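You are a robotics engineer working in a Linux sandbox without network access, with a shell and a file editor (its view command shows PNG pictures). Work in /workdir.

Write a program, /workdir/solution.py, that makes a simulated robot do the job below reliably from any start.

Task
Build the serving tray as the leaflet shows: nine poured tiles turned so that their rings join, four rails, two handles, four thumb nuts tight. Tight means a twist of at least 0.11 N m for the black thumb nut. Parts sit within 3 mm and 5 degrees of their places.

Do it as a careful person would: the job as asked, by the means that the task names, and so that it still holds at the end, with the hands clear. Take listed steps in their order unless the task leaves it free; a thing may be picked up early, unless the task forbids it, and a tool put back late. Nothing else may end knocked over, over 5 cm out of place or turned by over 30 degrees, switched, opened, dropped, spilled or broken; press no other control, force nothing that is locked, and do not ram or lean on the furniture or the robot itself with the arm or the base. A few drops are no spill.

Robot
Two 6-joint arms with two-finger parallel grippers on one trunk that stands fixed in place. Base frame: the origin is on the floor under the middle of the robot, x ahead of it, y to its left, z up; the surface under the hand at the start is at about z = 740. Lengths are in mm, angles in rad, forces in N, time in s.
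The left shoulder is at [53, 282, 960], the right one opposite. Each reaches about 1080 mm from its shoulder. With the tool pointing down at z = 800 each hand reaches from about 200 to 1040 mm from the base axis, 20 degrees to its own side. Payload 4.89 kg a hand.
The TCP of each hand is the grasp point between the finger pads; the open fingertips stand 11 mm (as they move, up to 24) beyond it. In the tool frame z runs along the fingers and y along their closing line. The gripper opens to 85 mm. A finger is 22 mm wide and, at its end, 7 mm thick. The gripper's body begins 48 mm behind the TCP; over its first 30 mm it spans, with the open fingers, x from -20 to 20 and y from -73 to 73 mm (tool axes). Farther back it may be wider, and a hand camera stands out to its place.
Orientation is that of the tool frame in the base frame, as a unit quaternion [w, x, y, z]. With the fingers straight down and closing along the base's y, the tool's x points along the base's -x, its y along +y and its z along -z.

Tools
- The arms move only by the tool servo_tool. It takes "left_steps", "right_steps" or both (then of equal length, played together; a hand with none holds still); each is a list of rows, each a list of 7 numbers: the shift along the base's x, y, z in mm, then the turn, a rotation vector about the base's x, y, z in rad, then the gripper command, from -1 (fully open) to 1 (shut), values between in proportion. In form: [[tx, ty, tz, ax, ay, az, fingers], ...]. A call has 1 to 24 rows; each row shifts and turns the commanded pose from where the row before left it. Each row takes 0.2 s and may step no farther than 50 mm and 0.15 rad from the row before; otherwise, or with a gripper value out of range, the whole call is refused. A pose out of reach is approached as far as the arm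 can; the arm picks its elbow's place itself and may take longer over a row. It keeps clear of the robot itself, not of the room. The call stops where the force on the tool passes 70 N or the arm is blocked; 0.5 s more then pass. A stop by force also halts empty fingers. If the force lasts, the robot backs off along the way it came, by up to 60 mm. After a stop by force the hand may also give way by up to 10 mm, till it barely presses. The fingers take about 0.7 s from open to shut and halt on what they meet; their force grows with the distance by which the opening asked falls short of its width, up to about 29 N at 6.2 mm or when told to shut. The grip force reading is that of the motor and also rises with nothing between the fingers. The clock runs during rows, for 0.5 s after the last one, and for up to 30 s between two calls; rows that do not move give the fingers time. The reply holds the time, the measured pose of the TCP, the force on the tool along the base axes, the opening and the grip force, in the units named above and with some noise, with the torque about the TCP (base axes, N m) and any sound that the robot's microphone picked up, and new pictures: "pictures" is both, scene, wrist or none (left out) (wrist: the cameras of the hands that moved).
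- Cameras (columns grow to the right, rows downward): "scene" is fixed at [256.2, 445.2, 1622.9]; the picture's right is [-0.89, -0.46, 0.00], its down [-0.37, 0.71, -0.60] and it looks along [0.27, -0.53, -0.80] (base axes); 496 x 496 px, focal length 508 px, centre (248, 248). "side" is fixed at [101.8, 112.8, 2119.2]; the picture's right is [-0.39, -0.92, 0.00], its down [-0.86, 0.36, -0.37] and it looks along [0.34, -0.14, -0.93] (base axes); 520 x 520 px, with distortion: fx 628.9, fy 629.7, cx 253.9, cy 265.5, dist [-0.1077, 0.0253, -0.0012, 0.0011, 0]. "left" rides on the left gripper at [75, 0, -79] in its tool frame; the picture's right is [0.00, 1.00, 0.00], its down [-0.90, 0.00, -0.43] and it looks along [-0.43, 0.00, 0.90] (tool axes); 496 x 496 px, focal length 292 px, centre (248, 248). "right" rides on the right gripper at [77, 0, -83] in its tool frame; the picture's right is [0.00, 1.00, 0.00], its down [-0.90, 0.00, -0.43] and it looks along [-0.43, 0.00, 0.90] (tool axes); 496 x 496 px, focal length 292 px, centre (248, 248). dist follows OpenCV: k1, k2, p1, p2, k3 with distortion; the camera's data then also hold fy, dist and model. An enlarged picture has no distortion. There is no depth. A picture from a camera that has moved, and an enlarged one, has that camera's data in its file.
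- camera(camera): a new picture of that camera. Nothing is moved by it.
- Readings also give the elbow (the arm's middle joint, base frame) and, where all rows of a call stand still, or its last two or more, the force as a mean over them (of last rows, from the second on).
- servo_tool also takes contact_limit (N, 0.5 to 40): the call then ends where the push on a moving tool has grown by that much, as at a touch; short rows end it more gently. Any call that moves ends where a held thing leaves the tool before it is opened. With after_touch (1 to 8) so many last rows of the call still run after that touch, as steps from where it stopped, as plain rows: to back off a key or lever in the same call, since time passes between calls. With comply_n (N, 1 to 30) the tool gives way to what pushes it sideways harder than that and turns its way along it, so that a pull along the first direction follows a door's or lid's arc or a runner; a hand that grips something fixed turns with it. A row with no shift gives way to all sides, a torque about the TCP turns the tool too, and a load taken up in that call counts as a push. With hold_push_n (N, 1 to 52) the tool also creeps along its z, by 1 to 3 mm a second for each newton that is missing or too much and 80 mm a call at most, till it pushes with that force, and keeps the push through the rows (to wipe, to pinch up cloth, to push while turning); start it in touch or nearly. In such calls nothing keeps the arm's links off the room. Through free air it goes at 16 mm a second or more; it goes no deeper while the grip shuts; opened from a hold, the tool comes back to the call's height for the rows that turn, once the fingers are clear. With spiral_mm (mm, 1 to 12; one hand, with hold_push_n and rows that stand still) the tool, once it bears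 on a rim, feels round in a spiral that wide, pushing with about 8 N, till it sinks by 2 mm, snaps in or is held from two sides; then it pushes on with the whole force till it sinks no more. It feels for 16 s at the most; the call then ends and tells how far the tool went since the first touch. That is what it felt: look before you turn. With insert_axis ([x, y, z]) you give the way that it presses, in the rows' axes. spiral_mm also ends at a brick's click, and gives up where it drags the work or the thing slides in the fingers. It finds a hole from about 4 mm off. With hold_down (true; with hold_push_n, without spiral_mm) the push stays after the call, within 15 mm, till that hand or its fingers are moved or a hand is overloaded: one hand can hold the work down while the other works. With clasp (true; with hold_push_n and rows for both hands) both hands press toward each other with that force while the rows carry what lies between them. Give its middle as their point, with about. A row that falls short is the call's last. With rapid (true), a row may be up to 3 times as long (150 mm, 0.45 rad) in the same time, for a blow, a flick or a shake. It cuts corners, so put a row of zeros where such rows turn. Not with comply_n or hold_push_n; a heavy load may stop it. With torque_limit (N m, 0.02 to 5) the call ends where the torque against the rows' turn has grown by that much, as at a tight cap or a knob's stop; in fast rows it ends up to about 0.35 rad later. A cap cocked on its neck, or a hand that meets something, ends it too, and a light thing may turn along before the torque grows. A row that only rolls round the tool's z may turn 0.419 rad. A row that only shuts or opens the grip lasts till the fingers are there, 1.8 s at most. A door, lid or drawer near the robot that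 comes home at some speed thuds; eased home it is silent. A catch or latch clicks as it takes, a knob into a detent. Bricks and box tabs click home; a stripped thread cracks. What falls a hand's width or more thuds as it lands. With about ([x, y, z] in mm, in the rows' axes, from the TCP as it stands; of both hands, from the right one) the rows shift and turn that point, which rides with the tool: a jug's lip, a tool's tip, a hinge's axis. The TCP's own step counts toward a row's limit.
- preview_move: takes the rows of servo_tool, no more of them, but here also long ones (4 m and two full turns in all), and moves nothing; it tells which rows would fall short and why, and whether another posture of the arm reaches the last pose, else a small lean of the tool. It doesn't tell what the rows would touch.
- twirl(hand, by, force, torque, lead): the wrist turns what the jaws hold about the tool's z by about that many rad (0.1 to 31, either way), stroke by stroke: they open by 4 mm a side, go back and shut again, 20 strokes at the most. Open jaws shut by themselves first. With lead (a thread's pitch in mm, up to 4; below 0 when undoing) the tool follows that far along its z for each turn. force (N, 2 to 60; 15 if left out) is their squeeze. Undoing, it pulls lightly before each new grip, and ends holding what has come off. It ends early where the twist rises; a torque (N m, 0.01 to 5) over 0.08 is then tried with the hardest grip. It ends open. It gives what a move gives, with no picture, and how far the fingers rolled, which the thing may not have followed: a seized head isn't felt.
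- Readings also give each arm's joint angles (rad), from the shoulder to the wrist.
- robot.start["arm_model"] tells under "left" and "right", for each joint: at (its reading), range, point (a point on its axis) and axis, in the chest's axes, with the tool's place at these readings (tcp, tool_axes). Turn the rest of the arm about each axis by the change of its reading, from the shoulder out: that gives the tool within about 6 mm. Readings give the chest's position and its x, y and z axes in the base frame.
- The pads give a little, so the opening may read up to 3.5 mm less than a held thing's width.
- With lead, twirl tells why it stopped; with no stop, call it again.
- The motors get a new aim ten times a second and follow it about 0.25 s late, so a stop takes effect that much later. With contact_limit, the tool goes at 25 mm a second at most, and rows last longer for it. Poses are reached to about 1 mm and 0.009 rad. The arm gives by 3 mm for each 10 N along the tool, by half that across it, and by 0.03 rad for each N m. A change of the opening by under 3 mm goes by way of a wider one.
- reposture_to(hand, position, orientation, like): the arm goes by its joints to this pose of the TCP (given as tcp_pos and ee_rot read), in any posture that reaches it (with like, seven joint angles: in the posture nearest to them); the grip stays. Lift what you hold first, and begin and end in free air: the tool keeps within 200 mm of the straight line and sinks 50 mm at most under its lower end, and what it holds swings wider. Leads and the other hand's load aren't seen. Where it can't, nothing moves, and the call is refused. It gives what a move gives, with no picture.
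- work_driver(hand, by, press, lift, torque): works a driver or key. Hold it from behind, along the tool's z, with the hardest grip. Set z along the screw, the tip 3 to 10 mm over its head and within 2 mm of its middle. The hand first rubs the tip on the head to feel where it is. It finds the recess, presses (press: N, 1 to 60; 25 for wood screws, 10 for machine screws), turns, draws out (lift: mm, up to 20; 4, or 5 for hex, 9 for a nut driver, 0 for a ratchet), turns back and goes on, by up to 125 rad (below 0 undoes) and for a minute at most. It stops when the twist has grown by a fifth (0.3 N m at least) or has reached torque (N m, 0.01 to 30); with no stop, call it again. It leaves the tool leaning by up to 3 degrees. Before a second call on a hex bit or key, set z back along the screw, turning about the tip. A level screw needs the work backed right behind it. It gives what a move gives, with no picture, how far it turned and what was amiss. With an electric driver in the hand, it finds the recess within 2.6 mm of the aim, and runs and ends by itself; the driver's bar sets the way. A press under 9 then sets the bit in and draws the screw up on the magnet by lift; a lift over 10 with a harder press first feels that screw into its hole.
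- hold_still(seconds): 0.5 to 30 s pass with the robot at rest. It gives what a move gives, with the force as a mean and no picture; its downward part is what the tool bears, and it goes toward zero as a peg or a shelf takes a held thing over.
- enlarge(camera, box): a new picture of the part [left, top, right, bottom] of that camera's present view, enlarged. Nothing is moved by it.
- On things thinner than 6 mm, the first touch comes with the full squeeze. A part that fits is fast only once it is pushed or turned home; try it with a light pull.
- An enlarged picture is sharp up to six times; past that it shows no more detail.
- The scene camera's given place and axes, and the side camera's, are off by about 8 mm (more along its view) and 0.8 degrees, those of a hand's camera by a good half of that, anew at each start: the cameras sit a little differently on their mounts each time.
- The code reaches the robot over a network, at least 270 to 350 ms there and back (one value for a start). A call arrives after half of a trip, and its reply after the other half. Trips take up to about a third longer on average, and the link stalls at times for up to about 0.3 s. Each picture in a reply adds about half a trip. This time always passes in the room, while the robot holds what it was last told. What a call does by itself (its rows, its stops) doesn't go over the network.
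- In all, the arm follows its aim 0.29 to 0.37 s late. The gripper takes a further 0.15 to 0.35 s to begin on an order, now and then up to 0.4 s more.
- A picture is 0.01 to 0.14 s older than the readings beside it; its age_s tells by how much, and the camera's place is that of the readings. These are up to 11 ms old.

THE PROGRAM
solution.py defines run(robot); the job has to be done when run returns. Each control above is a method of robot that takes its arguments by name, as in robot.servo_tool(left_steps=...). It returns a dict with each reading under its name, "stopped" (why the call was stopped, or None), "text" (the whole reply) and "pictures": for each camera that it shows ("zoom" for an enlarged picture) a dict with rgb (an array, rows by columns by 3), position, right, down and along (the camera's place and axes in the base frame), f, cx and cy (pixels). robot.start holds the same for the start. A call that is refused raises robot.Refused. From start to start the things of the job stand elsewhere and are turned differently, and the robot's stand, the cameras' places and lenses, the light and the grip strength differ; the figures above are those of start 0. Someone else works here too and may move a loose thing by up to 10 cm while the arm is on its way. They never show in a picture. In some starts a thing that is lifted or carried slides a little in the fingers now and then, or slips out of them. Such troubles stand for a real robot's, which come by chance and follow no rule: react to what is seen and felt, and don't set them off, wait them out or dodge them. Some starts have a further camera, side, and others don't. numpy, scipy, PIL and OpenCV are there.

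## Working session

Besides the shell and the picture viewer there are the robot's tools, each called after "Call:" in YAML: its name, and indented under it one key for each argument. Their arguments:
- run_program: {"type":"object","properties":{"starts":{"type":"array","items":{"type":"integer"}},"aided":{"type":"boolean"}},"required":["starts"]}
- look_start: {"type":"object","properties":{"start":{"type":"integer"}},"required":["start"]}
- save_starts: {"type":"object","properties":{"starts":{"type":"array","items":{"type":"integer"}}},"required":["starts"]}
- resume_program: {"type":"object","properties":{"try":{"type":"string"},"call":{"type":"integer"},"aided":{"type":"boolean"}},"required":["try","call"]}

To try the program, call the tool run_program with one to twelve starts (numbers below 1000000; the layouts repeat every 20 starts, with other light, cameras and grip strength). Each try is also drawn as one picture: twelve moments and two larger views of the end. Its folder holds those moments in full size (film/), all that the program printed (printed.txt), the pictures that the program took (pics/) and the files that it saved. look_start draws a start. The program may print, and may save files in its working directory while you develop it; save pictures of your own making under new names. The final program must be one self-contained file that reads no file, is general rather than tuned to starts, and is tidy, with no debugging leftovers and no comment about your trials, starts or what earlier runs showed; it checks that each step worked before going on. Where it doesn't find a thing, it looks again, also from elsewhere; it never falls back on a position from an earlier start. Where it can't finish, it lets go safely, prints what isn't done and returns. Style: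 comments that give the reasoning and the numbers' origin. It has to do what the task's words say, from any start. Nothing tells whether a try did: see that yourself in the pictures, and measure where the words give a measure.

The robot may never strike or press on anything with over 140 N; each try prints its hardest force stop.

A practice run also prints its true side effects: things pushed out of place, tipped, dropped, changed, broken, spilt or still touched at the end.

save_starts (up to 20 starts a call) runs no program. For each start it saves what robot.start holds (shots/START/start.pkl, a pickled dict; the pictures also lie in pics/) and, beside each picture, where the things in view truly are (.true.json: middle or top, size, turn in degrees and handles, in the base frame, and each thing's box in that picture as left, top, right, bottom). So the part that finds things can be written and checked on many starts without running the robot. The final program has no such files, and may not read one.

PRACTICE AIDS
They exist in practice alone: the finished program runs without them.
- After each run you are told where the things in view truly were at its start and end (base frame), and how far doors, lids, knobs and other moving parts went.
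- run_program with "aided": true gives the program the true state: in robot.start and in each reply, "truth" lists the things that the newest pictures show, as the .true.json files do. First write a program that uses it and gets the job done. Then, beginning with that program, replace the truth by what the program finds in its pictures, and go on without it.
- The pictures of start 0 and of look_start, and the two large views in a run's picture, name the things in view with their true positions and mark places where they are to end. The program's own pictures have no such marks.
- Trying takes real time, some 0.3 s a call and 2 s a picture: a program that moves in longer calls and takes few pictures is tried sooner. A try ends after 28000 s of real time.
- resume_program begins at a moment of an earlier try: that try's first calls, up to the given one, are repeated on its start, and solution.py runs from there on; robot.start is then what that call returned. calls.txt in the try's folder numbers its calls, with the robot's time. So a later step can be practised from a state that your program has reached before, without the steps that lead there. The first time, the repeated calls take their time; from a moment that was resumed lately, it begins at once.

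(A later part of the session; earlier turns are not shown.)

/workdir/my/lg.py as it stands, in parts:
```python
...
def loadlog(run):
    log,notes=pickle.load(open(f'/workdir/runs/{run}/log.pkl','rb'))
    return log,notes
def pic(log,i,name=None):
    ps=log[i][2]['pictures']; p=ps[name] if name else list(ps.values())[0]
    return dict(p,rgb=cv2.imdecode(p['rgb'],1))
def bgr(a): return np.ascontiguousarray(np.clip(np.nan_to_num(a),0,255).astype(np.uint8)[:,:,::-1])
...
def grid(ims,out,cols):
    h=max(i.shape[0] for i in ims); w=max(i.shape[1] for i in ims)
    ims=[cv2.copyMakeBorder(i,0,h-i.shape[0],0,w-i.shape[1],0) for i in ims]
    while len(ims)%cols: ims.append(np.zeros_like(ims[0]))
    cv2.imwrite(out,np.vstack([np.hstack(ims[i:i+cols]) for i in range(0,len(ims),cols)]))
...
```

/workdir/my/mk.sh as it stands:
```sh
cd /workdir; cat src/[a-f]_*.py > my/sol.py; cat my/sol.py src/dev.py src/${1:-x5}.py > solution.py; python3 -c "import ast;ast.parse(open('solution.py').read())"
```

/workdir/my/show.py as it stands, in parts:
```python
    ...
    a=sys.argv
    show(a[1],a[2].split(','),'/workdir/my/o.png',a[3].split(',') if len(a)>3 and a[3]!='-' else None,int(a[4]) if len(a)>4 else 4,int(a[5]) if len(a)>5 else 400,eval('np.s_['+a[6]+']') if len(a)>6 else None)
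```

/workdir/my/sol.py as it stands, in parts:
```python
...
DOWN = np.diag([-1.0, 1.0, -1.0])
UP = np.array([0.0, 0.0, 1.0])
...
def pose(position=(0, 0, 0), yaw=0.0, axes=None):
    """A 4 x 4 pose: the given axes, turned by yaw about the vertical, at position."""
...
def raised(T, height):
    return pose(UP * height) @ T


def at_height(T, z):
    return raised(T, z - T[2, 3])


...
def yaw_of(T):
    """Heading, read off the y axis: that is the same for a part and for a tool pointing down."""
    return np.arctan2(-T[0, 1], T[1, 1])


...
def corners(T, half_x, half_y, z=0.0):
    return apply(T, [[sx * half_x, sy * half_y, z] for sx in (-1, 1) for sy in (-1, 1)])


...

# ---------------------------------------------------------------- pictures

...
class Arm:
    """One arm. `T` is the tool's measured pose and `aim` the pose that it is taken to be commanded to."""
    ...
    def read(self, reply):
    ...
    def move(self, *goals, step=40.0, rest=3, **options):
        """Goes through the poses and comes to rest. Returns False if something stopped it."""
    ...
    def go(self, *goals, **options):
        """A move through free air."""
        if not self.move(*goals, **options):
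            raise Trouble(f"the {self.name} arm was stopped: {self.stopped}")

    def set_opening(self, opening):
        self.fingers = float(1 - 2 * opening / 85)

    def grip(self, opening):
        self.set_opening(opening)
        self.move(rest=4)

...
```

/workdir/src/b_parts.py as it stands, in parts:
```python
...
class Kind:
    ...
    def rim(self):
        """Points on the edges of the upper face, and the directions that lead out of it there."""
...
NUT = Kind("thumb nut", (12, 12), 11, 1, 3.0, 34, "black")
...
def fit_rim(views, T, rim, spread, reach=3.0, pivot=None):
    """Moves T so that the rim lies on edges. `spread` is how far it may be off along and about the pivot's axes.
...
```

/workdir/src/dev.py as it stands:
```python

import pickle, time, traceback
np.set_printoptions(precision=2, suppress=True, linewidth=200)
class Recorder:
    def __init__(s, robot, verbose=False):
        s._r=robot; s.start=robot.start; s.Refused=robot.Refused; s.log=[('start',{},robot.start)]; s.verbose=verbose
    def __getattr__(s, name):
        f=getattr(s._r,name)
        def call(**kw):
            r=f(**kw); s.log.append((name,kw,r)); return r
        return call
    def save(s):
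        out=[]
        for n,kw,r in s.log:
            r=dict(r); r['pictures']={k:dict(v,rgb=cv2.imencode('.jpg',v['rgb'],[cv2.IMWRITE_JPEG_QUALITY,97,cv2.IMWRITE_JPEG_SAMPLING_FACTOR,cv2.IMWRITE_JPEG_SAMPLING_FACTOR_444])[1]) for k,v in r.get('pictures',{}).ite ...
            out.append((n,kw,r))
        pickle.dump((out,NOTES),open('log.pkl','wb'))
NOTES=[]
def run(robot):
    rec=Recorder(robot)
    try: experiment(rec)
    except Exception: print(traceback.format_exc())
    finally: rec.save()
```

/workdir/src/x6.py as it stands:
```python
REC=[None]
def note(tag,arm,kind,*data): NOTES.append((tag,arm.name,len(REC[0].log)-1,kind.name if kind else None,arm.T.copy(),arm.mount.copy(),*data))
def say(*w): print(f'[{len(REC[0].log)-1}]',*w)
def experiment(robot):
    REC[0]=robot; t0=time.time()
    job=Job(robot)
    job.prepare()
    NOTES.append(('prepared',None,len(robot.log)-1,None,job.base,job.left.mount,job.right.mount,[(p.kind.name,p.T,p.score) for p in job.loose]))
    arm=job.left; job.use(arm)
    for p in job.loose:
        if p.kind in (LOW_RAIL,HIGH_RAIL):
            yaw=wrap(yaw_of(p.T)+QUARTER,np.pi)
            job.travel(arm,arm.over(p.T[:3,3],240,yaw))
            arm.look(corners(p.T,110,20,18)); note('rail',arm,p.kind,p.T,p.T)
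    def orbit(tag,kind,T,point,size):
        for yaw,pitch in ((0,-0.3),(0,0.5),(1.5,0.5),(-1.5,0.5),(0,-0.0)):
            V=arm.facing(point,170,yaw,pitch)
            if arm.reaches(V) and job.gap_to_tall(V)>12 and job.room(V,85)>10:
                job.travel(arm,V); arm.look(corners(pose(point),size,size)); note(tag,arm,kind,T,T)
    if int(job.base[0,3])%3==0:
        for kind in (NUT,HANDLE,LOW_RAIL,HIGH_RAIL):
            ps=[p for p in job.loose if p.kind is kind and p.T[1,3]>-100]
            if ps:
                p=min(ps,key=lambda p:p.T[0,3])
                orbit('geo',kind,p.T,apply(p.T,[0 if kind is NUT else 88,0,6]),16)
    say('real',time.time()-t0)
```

```bash
cd /workdir && sed -n '308,400p' runs/011_start41/calls.txt | cut -c1-220; python3 - <<'E'
import sys; sys.path.insert(0,'my')
from show import *
log,notes=loadlog('011_start41')
ims=[]
for i in range(310,len(log)):
    n,kw,r=log[i]
    if r.get('pictures'):
        p=pic(log,i); im=cv2.resize(bgr(p['rgb']*1.5),(300,300)); cv2.putText(im,str(i),(4,14),0,.5,(0,255,255),1); ims.append(im)
grid(ims,'my/o.png',6)
print(log[324][2]['text']); print(log[328][2]['text'])
E
```

```text
308 670.4 s servo_tool
309 673.1 s servo_tool
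310 673.5 s enlarge
311 679.2 s servo_tool
312 679.6 s enlarge
313 683.5 s servo_tool
314 684.0 s enlarge
315 685.6 s servo_tool
316 688.1 s servo_tool
317 690.6 s servo_tool
318 691.0 s enlarge
319 694.8 s servo_tool
320 695.2 s enlarge
321 697.1 s servo_tool
322 699.1 s servo_tool
323 700.9 s servo_tool
324 761.4 s twirl
325 761.8 s enlarge
326 835.5 s twirl
327 835.9 s enlarge
328 868.7 s twirl
329 869.1 s enlarge
330 872.1 s servo_tool
331 872.6 s enlarge
332 876.9 s servo_tool
333 877.3 s enlarge
334 881.6 s servo_tool
335 882.0 s enlarge
336 883.5 s servo_tool
337 886.1 s servo_tool
338 888.4 s servo_tool
339 888.8 s enlarge
340 893.0 s servo_tool
341 893.4 s enlarge
342 895.3 s servo_tool
343 897.2 s servo_tool
344 899.1 s servo_tool
345 901.0 s servo_tool
346 902.9 s servo_tool
347 904.8 s servo_tool
348 906.6 s servo_tool
349 908.5 s servo_tool
350 910.4 s servo_tool
351 912.0 s servo_tool
352 972.3 s twirl
353 972.7 s enlarge
354 1007.2 s twirl
355 1007.6 s enlarge
356 1011.6 s servo_tool
357 1012.0 s enlarge
358 1015.4 s servo_tool
359 1015.8 s enlarge
360 1020.6 s servo_tool
361 1021.1 s enlarge
362 1022.6 s servo_tool
363 1025.1 s servo_tool
364 1027.4 s servo_tool
365 1027.8 s enlarge
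366 1032.9 s servo_tool
367 1033.3 s enlarge
368 1035.1 s servo_tool
369 1036.8 s servo_tool
370 1058.1 s twirl
371 1058.6 s enlarge
372 1062.1 s servo_tool
373 1062.5 s enlarge
374 1065.7 s servo_tool
375 1066.1 s enlarge
376 1070.7 s servo_tool
377 1071.1 s enlarge
378 1072.5 s servo_tool
379 1075.0 s servo_tool
380 1077.5 s servo_tool
381 1077.9 s enlarge
382 1082.4 s servo_tool
383 1082.8 s enlarge
384 1084.7 s servo_tool
385 1086.6 s servo_tool
386 1108.2 s twirl
387 1108.6 s enlarge
388 1112.1 s servo_tool
389 1112.5 s enlarge
390 1118.3 s servo_tool
time_s: 761.4
left_tcp_pos: [696.5, -16.5, 809.6]
left_ee_rot: [0.001, 1.0, 0.017, 0.002]
left_wrist_force: [0.1, 0.7, 0.0]
left_mean force: [0.22, 0.01, 0.14]
left_moment: [-0.03, -0.05, 0.03]
left_grip_width: 36.5
left_finger_force: 0.0
left_joint angles: [0.426, 0.841, 0.0, 1.241, 2.086, 1.571, -2.681]
left_elbow: [347.1, 281.9, 1241.8]
right_tcp_pos: [419.6, -470.5, 958.5]
right_ee_rot: [-0.003, -0.002, 1.0, 0.0]
right_wrist_force: [-0.2, 0.1, -0.6]
right_mean force: [0.07, 0.02, 0.08]
right_moment: [0.02, -0.01, -0.01]
right_grip_width: 85.6
right_finger_force: 0.1
right_joint angles: [-0.515, -0.274, 0.0, 2.288, 2.011, 1.574, -0.517]
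right_elbow: [-39.0, -357.9, 1368.9]
chest position: [-0.0, 0.2, 960.2]
chest axes: [[1.0, 0.0, 0.0], [0.0, 1.0, 0.0], [0.0, 0.0, 1.0]]
fingers rolled: 15.708
strokes: 6
time_s: 868.7
left_tcp_pos: [696.9, -15.4, 810.2]
left_ee_rot: [-0.006, 0.06, 0.998, -0.012]
left_wrist_force: [-0.7, 0.9, 0.0]
left_mean force: [-0.12, 0.22, 1.21]
left_moment: [0.0, 0.02, 0.05]
left_grip_width: 0.0
left_finger_force: 36.6
left_joint angles: [0.417, 0.841, 0.0, 1.237, 2.075, 1.545, 0.297]
left_elbow: [348.4, 284.5, 1243.8]
right_tcp_pos: [419.7, -470.5, 958.5]
right_ee_rot: [-0.003, -0.002, 1.0, 0.0]
right_wrist_force: [-0.5, -0.1, 0.2]
right_mean force: [0.03, -0.13, -0.16]
right_moment: [0.01, 0.0, 0.04]
right_grip_width: 85.6
right_finger_force: 0.1
right_joint angles: [-0.515, -0.274, 0.0, 2.288, 2.011, 1.574, -0.517]
right_elbow: [-39.0, -357.9, 1368.9]
chest position: [-0.0, 0.2, 960.2]
chest axes: [[1.0, 0.0, 0.0], [0.0, 1.0, 0.0], [0.0, 0.0, 1.0]]
fingers rolled: 1.955
strokes: 2
stopped: the grip shut on nothing
```

View /workdir/my/o.png

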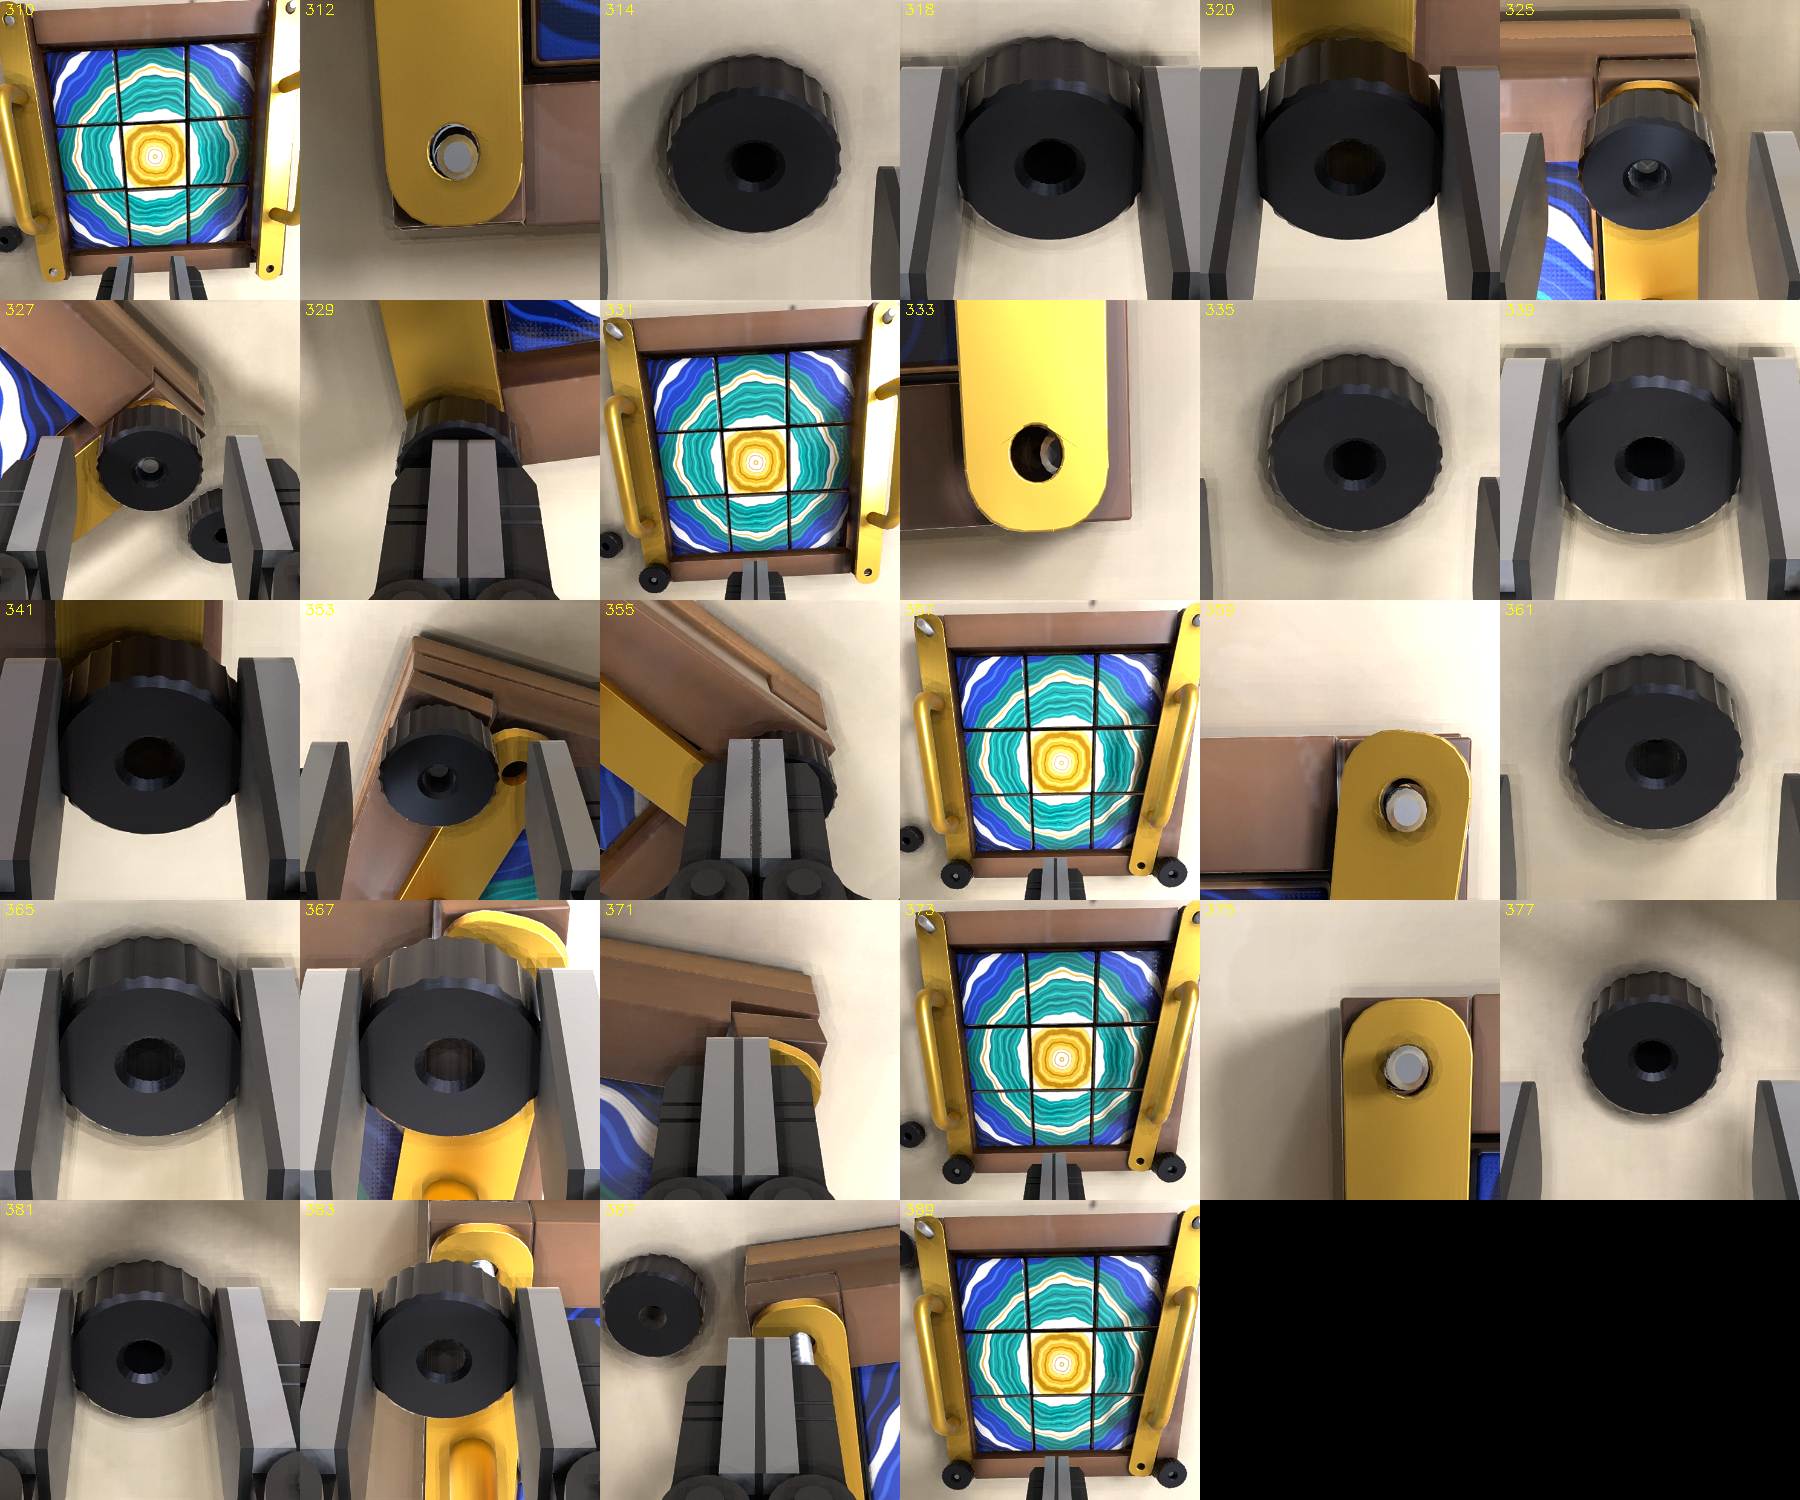

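```bash
cd /workdir && python3 - <<'E'
import sys; sys.path.insert(0,'my')
from show import *
log,notes=loadlog('011_start41')
for n in notes:
    if 308<n[2]<334: print(n[0],n[1],n[2],n[3],n[5],n[6][:3,3],np.degrees(yaw_of(n[6])))
print(log[320][2].keys())
st=log[0][2]
import pickle,base64
class R: start=dict(st,pictures={k:pic(log,0,k) for k in st['pictures']})
a=Arm(R,'left')
n=[n for n in notes if n[0]=='stud' and n[2]==312][0]
open('src/x7.py','w').write(f'''
def note(tag,arm,kind,*data): NOTES.append((tag,arm.name,len(REC[0].log)-1,kind.name if kind else None,arm.T.copy(),arm.mount.copy(),*data))
REC=[None]
def experiment(robot):
    REC[0]=robot
    arm=Arm.__new__(Arm); arm.robot=robot; arm.name='left'; arm.side=1; arm.fingers=1.0
    arm.mount=np.array({n[5].tolist()}); arm.stated_camera=np.array({a.stated_camera.tolist()})
    arm.whole=dict(rgb=np.zeros((496,496,3)),cx={a.whole['cx']},cy={a.whole['cy']},f={a.whole['f']})
    tip=np.array({n[6].tolist()})
    arm.read(robot.hold_still(seconds=0.5)); arm.aim=arm.T
    def rep(tag,r=None):
        print(len(robot.log)-1,tag,'tcp-tip',(arm.T[:3,3]-tip[:3,3]),'yaw',round(np.degrees(yaw_of(arm.T))),'w',arm.width,arm.force,arm.moment,arm.stopped, (r['time_s'],r['text'].split('chest axes')[1][55:]) if r else '')
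    def look():
        v=arm.look(corners(tip,22,22,5)); 
        T=at_height(tip,arm.T[2,3]-24.1-3)
        F,g=fit_rim([v],T,NUT.rim(),np.array([1,1,3,1e-3,1e-3,1e-3]),4.0)
        note('held',arm,NUT,T,F)
        print('    nut bottom - tip',F[:3,3]-tip[:3,3],g)
    look()
    rep('start')
    goal=pose(tip[:3,3]+UP*27.1,yaw_of(arm.T),DOWN)
    arm.go(raised(goal,2)); rep('above')
    arm.move(raised(goal,-4),step=1,contact_limit=3); rep('touch'); look()
    for i in range(6):
        r=arm.read(robot.twirl(hand='left',by=12.57,force=15,torque=0.18,lead=2.0)); rep('twirl',r)
        arm.aim=arm.T; arm.set_opening(arm.width); look()
        if arm.stopped: break
    r=arm.read(robot.twirl(hand='left',by=1.0,force=15,torque=0.18,lead=2.0)); rep('twirl',r); print(r['text'])
    arm.aim=arm.T; arm.set_opening(arm.width); look()
    arm.go(pose(arm.T[:3,3],0,DOWN)); arm.grip(0); rep('regrip')
    for i in range(14):
        r=arm.read(robot.servo_tool(left_steps=[[0,0,0,0,0,-0.03,1]]+[[0,0,0,0,0,0,1]]*3)); rep('turn')
        if abs(arm.moment[2])>0.3: break
    arm.aim=arm.T; arm.grip(36); look()
    arm.go(raised(arm.T,100)); arm.look()
''')
E
sh my/mk.sh x7
```

```text
placed left 310 handle [ 0.46 -2.87 -3.94 -0.    0.    0.  ] [596.77 160.31 770.03] 2.700441307544898
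stud left 312 thumb nut [ 0.46 -2.87 -3.94 -0.    0.    0.  ] [696.24 -17.2  784.03] -87.29955869555138
hover left 314 thumb nut [ 0.46 -2.87 -3.94 -0.    0.    0.  ] [ 643.5  -148.67  740.18] -0.0
held left 318 thumb nut [ 0.46 -2.87 -3.94 -0.    0.    0.  ] [ 643.67 -148.5   740.18] -0.13280858034436366
held left 320 thumb nut [ 0.46 -2.87 -3.94 -0.    0.    0.  ] [695.72 -16.08 794.78] 2.9606221932307033
placed left 331 thumb nut [ 0.46 -2.87 -3.94 -0.    0.    0.  ] [696.39 -18.   774.04] -87.45943962345211
stud left 333 thumb nut [ 0.46 -2.87 -3.94 -0.    0.    0.  ] [688.32 163.82 784.04] 2.5405603840641904
dict_keys(['stopped', 'text', '5.91 times; it has an f, cx and cy of its own', 'pictures'])
```

Call:
resume_program:
  try: "011_start41"
  call: 320

```text
start 41: the program ran to its end; ended at 774 s after 29 calls; force stops 0; side effects: none; picture: runs/013_start41/film.png
truly, at the start (base frame, mm): 
truly, at the end (base frame, mm): studded base middle [601.0, 70.0, 762.0], turned -89.0 degrees; gold tile middle [602.0, 70.0, 757.0], turned 1.0 degrees; teal tile middle [476.0, -310.0, 745.0], turned 25.0 degrees; teal tile middle [549.0, 69.0, 757.0], turned 91.0 degrees; teal tile middle [408.0, -88.0, 745.0], turned 170.0 degrees; teal tile middle [655.0, 71.0, 757.0], turned -89.0 degrees; blue tile middle [857.0, -182.0, 745.0], turned -162.0 degrees; blue tile middle [641.0, -283.0, 745.0], turned 177.0 degrees; blue tile middle [395.0, 46.0, 745.0], turned -87.0 degrees; blue tile middle [452.0, -216.0, 745.0], turned -139.0 degrees; walnut rail middle [622.0, 209.0, 749.0], turned 178.0 degrees; walnut rail middle [599.0, 279.0, 749.0], turned 176.0 degrees; walnut rail middle [599.0, 160.0, 764.0], turned -179.0 degrees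; walnut rail middle [603.0, -22.0, 761.0], turned -179.0 degrees; gold handle middle [789.0, 183.0, 747.0], turned 90.0 degrees; gold handle middle [722.0, 147.0, 763.0], turned -139.0 degrees
1.66 -7.48] 0.34375
8 twirl tcp-tip [-0.04 -2.2  19.77] yaw -54 w 12.9 [-0.14 -0.32 -0.27] [ 0.    0.01 -0.03] None (735.8, 'ingers rolled: 0.995\nstrokes: 1')
time_s: 735.8
left_tcp_pos: [696.2, -19.4, 803.8]
left_ee_rot: [0.003, 0.456, 0.89, -0.002]
left_wrist_force: [0.2, 0.0, 0.3]
left_mean force: [-0.14, -0.32, -0.27]
left_moment: [0.0, 0.01, -0.03]
left_grip_width: 12.9
left_finger_force: 0.1
left_joint angles: [0.429, 0.852, 0.0, 1.239, 2.096, 1.567, -0.517]
left_elbow: [347.1, 280.8, 1239.8]
right_tcp_pos: [242.3, -494.3, 971.3]
right_ee_rot: [-0.014, 0.066, 0.998, -0.005]
right_wrist_force: [-0.3, -0.4, -0.2]
right_mean force: [-0.12, 0.16, -0.05]
right_moment: [-0.01, 0.0, -0.02]
right_grip_width: 84.9
right_finger_force: 0.1
right_joint angles: [-1.087, -0.929, 0.0, 2.501, 1.567, 1.6, -0.955]
right_elbow: [-91.5, -116.2, 1215.4]
chest position: [-0.0, 0.2, 960.2]
chest axes: [[1.0, 0.0, 0.0], [0.0, 1.0, 0.0], [0.0, 0.0, 1.0]]
fingers rolled: 0.995
strokes: 1
    nut bottom - tip [-0.    0.23 -7.24] 0.296875
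11 regrip tcp-tip [ 0.56 -1.5  19.87] yaw 0 w 5.5 [-0.02  1.07 -0.07] [ 0.03 -0.01 -0.01] None 
12 turn tcp-tip [ 0.16 -2.   19.87] yaw -2 w 5.5 [0.27 0.29 0.07] [-0.01 -0.03  0.03] None 
13 turn tcp-tip [ 0.26 -2.   19.87] yaw -3 w 5.5 [-0.22 -0.45 -0.06] [ 0.01 -0.02  0.03] None 
14 turn tcp-tip [ 0.26 -2.1  19.87] yaw -5 w 5.5 [-0.09 -0.32  0.21] [ 0.   -0.04  0.01] None 
15 turn tcp-tip [ 0.26 -2.1  19.87] yaw -7 w 5.5 [-0.06 -0.43  0.16] [-0.01  0.02  0.02] None 
16 turn tcp-tip [ 0.26 -2.2  19.87] yaw -9 w 5.5 [ 0.12 -0.35  0.05] [-0.03  0.02  0.01] None 
17 turn tcp-tip [ 0.36 -2.3  19.87] yaw -10 w 5.5 [ 0.04 -0.12 -0.04] [-0.03  0.05  0.02] None 
18 turn tcp-tip [ 0.36 -2.3  19.87] yaw -12 w 5.2 [ 0.03 -0.12  0.22] [-0.03  0.01  0.02] None 
19 turn tcp-tip [-0.14 -2.5  19.77] yaw -14 w 5.2 [ 2.57 -1.61 -0.09] [-0.06 -0.08  0.01] None 
20 turn tcp-tip [-0.24 -2.5  19.77] yaw -15 w 5.2 [-0.15 -0.3   0.06] [0.01 0.01 0.04] None 
21 turn tcp-tip [-0.14 -2.6  19.77] yaw -17 w 5.5 [-0.01  0.1   0.  ] [0.02 0.   0.05] None 
22 turn tcp-tip [-0.04 -2.6  19.77] yaw -19 w 5.5 [-1.98 -1.78  0.19] [-0.04  0.05  0.09] None 
23 turn tcp-tip [ 0.06 -2.7  19.77] yaw -21 w 5.5 [ 0.03 -0.75  0.17] [0.01 0.01 0.09] None 
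24 turn tcp-tip [ 0.06 -2.7  19.77] yaw -22 w 5.5 [-0.06 -0.29  0.02] [ 0.   -0.03  0.08] None 
25 turn tcp-tip [ 0.06 -2.8  19.77] yaw -24 w 5.5 [-0.02 -0.05  0.07] [0.   0.03 0.08] None 
    nut bottom - tip [ 0.15  2.6  -7.52] 0.25
```

```bash
cd /workdir && for r in 010_start0 011_start40 011_start45 011_start44; do echo == $r; grep -v "^ *File\|^ *\^\|^    " runs/$r/printed.txt | cut -c1-170 | tail -9; done; cat my/sv.py; cat src/x6.py; ls shots shots/0 shots/0/pics 2>/dev/null | head -50; cat shots/0/pics/*scene.true.json | head -c 600
```

```text
== 010_start0
[163]   placed [ 0.13  0.36 -0.79] [-0.27 -0.12  0.01] 1.0 [0.53 0.38]
[163] corner tile right [ 384.54 -266.47  740.27] 39.0 -> [-53. -53.] 2.0
[165]   found corner tile [ 2.94  1.3  -0.  ] 0.52 [0.56 0.5 ]
[167]   at grasp [-0.29  0.31 -0.63]
[168]   width 50.1 [0.29 0.17 0.01] [ 0.01  0.   -0.05]
[169]   in hand [-1.62 -0.33  1.86] [ 0.07  0.18 -0.24] 0.95 50.1
Traceback (most recent call last):
<run_path>.Trouble: the right arm was stopped: stopped in row 8 (right hand): the held thing left the tool; the commanded pose is now the measured one

== 011_start40
[77]   placed [-0.13 -0.12  1.03] [-0.48 -1.8  -0.2 ] 0.86 [0.78 0.89]
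[77] edge tile right [ 472.75 -221.18  739.88] 90.0 -> [53.  0.] 2.0
[79]   found edge tile [-0.72 -0.13 -0.  ] 0.73 [0.55 0.31]
[81]   at grasp [ 0.01  0.28 -0.12]
[82]   width 50.0 [0.23 0.08 0.03] [ 0.02  0.02 -0.02]
[83]   in hand [-0.43 -0.73  0.25] [-0.12  0.03  0.02] 0.82 50.0
Traceback (most recent call last):
<run_path>.Trouble: the right arm was stopped: stopped in row 9 (right hand): the held thing left the tool; the commanded pose is now the measured one

== 011_start45
[154]   placed [-0.51 -0.41  2.41] [ 0.22 -0.08  0.26] 0.98 [0.86 0.83]
[154] corner tile right [ 808.09 -295.12  739.96] 304.0 -> [-53. -53.] 358.0
[156]   found corner tile [ 1.85 -0.23  0.  ] 0.89 [0.83 0.83]
[158]   at grasp [-0.12 -0.27 -0.34]
[159]   width 49.9 [-0.25 -0.06  1.33] [ 0.02  0.03 -0.02]
[160]   in hand [ 0.18  0.31 -0.19] [-0.06 -0.33 -0.33] 0.91 49.9
Traceback (most recent call last):
<run_path>.Trouble: the right arm was stopped: stopped in row 5 (right hand): the held thing left the tool; the commanded pose is now the measured one

== 011_start44
[101]   in hand [ 0.76 -0.41 -0.16] [-0.18 -0.63  0.17] 0.95 50.0
[103]   in hand [ 0.65 -0.09  0.59] [ 0.27 -1.08  0.15] 0.82 50.0
[106]   settled 0.25
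[107]   down False [-0.2  -0.05  2.63] [0.8 1.6 0.2] [0.03 0.01 0.04]
[110]   base moved [ 0.19 -0.03  0.  ] 0.0 20
[110]   placed [-0.93 -0.05  3.91] [0.55 0.17 0.12] 1.0 [0.81 1.03]
Traceback (most recent call last):
<run_path>.Trouble: no way to bring a edge tile to its place

from show import *
def runname(r):
    return sorted(glob.glob(f'/workdir/runs/*_start{r}'))[-1].split('/')[-1]
def surveys(run):
    log,notes=loadlog(run); P=[n for n in notes if n[0]=='prepared'][0]; out=[]
    for i in range(P[2]+1):
        if log[i][0]=='camera':
            name=log[i][1]['camera']; v=View(pic(log,i),P[5] if name=='left' else P[6])
            if abs(v.eye[2]-1130)<15 and abs(v.T[2,2]+0.903)<0.012:
                v.rgb[272:]=v.tones[272:]=np.nan; v.name=name; out.append(v)
    return out,P
def mosaic(vs,C,hx,hy,step):
    P=plane_points(C,hx,hy,step); canvas=np.zeros(P.shape,np.float32); best=np.full(P.shape[:2],9.)
    for v in vs:
        im=v.sample(P); ang=np.linalg.norm(P[...,:2]-v.eye[:2],axis=-1)/400; m=np.isfinite(im[...,0])&(ang<best); canvas[m]=im[m]; best[m]=ang[m]
    return canvas
if __name__=='__main__':
    ims=[]
    for r in map(int,sys.argv[1:]):
        vs,P=surveys(runname(r)); base=P[4]; t=Table(740.)
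        for name in ('left','right'):
            tt=None
            for v in [v for v in vs if v.name==name]:
                if tt is None:
                    front = plane_points(pose([base[0, 3] - 150, base[1, 3], 740]), 100, 200, 4)
                    tt = np.nanmedian(v.sample(front, v.tones), axis=(0, 1))
                t.add(v,tt)
        im=bgr(mosaic(vs,pose([660,0,740]),510,690,3.)); cv2.putText(im,str(r),(5,15),0,.6,(0,255,255),1)
        m=np.stack([t.paper*255,t.bare*160,t.seen*80],-1).astype(np.uint8)
        ims+=[im,m]
    grid(ims,'/workdir/my/o.png',4)

REC=[None]
def note(tag,arm,kind,*data): NOTES.append((tag,arm.name,len(REC[0].log)-1,kind.name if kind else None,arm.T.copy(),arm.mount.copy(),*data))
def say(*w): print(f'[{len(REC[0].log)-1}]',*w)
def experiment(robot):
    REC[0]=robot; t0=time.time()
    job=Job(robot)
    job.prepare()
    NOTES.append(('prepared',None,len(robot.log)-1,None,job.base,job.left.mount,job.right.mount,[(p.kind.name,p.T,p.score) for p in job.loose]))
    arm=job.left; job.use(arm)
    for p in job.loose:
        if p.kind in (LOW_RAIL,HIGH_RAIL):
            yaw=wrap(yaw_of(p.T)+QUARTER,np.pi)
            job.travel(arm,arm.over(p.T[:3,3],240,yaw))
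            arm.look(corners(p.T,110,20,18)); note('rail',arm,p.kind,p.T,p.T)
    def orbit(tag,kind,T,point,size):
        for yaw,pitch in ((0,-0.3),(0,0.5),(1.5,0.5),(-1.5,0.5),(0,-0.0)):
            V=arm.facing(point,170,yaw,pitch)
            if arm.reaches(V) and job.gap_to_tall(V)>12 and job.room(V,85)>10:
                job.travel(arm,V); arm.look(corners(pose(point),size,size)); note(tag,arm,kind,T,T)
    if int(job.base[0,3])%3==0:
        for kind in (NUT,HANDLE,LOW_RAIL,HIGH_RAIL):
            ps=[p for p in job.loose if p.kind is kind and p.T[1,3]>-100]
            if ps:
                p=min(ps,key=lambda p:p.T[0,3])
                orbit('geo',kind,p.T,apply(p.T,[0 if kind is NUT else 88,0,6]),16)
    say('real',time.time()-t0)
shots:
0
1
10
11
12
13
14
15
16
17
18
19
2
3
4
5
6
7
8
9

shots/0:
pics
start.pkl

shots/0/pics:
000_left.json
000_left.png
000_right.json
000_right.png
000_scene.json
000_scene.png
000_side.json
000_side.pngcat: 'shots/0/pics/*scene.true.json': No such file or directory
```

```bash
cd /workdir && cat runs/013_start41/printed.txt | cut -c1-200 | head -20; cat my/t1.py
```

```text
    nut bottom - tip [-0.65  0.82 11.08] 0.71875
2 start tcp-tip [-0.04  1.1  34.57] yaw 3 w 23.6 [-0.04  0.37 -0.15] [-0.01 -0.01 -0.01] None 
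3 above tcp-tip [-0.14 -0.4  28.67] yaw 3 w 23.6 [ 0.06  0.02 -0.15] [ 0.01 -0.01 -0.04] None 
4 touch tcp-tip [ 0.56 -1.1  23.87] yaw 3 w 23.6 [ 0.2 -0.1  0.3] [-0.01 -0.01  0.01] stopped in row 6 (left hand): the force on the tool changed by as much as was asked; the commanded pose now lies o
    nut bottom - tip [ 0.09 -1.44  0.33] 0.75
6 twirl tcp-tip [ 0.26 -0.9  19.77] yaw 3 w 5.8 [-0.04  0.72 -0.28] [ 0.02 -0.02  0.01] the grip shut on nothing (727.5, '1.0]]\nfingers rolled: 3.142\nstrokes: 2\nstopped: the grip shut on nothing')
    nut bottom - tip [-2.66 -1.66 -7.48] 0.34375
8 twirl tcp-tip [-0.04 -2.2  19.77] yaw -54 w 12.9 [-0.14 -0.32 -0.27] [ 0.    0.01 -0.03] None (735.8, 'ingers rolled: 0.995\nstrokes: 1')
time_s: 735.8
left_tcp_pos: [696.2, -19.4, 803.8]
left_ee_rot: [0.003, 0.456, 0.89, -0.002]
left_wrist_force: [0.2, 0.0, 0.3]
left_mean force: [-0.14, -0.32, -0.27]
left_moment: [0.0, 0.01, -0.03]
left_grip_width: 12.9
left_finger_force: 0.1
left_joint angles: [0.429, 0.852, 0.0, 1.239, 2.096, 1.567, -0.517]
left_elbow: [347.1, 280.8, 1239.8]
right_tcp_pos: [242.3, -494.3, 971.3]
right_ee_rot: [-0.014, 0.066, 0.998, -0.005]
from show import *
import time
for run in sys.argv[1:]:
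  log,notes=loadlog(run)
  for n in notes:
    if n[0] not in('hover','held','stud'): continue
    v=View(pic(log,n[2]),n[5]); kind=KIND[n[3]]; t=time.time()
    if n[0]=='hover':
        T,g=fit_rim([v],n[6],kind.rim(),np.array([2.5,2.5,0.01,1e-4,1e-4,2.5/kind.half[0]/1.5]),6); d=inverse(n[6])@T; Tw=T; first=True
        print(f'\n{n[2]} {n[3]:12s}',d[:2,3],f'{np.degrees(yaw_of(d)):.1f} g{g:.2f} t{time.time()-t:.1f}',end=' | ')
    elif n[0]=='held':
        if first:
            held=inverse(n[4])@Tw; held[1,3]=0; held[:3,:3]=(inverse(n[4])@n[6])[:3,:3]; first=False
        pivot=n[4]@pose([0,0,tip_length(held_width(kind))-3]); T0=n[4]@held
        fit,g=fit_rim([v],T0,kind.rim(),np.array([3,0.5,2,0.02 if kind is HANDLE else .004,0.03 if kind.long else 0.08,0.003]),6,pivot)
        d=inverse(pivot)@fit@inverse(T0)@pivot
        print(d[:3,3],np.degrees(rotvec(d[:3,:3])).round(1),f'g{g:.2f}',end=' | ')
    elif 0:
        pass
```

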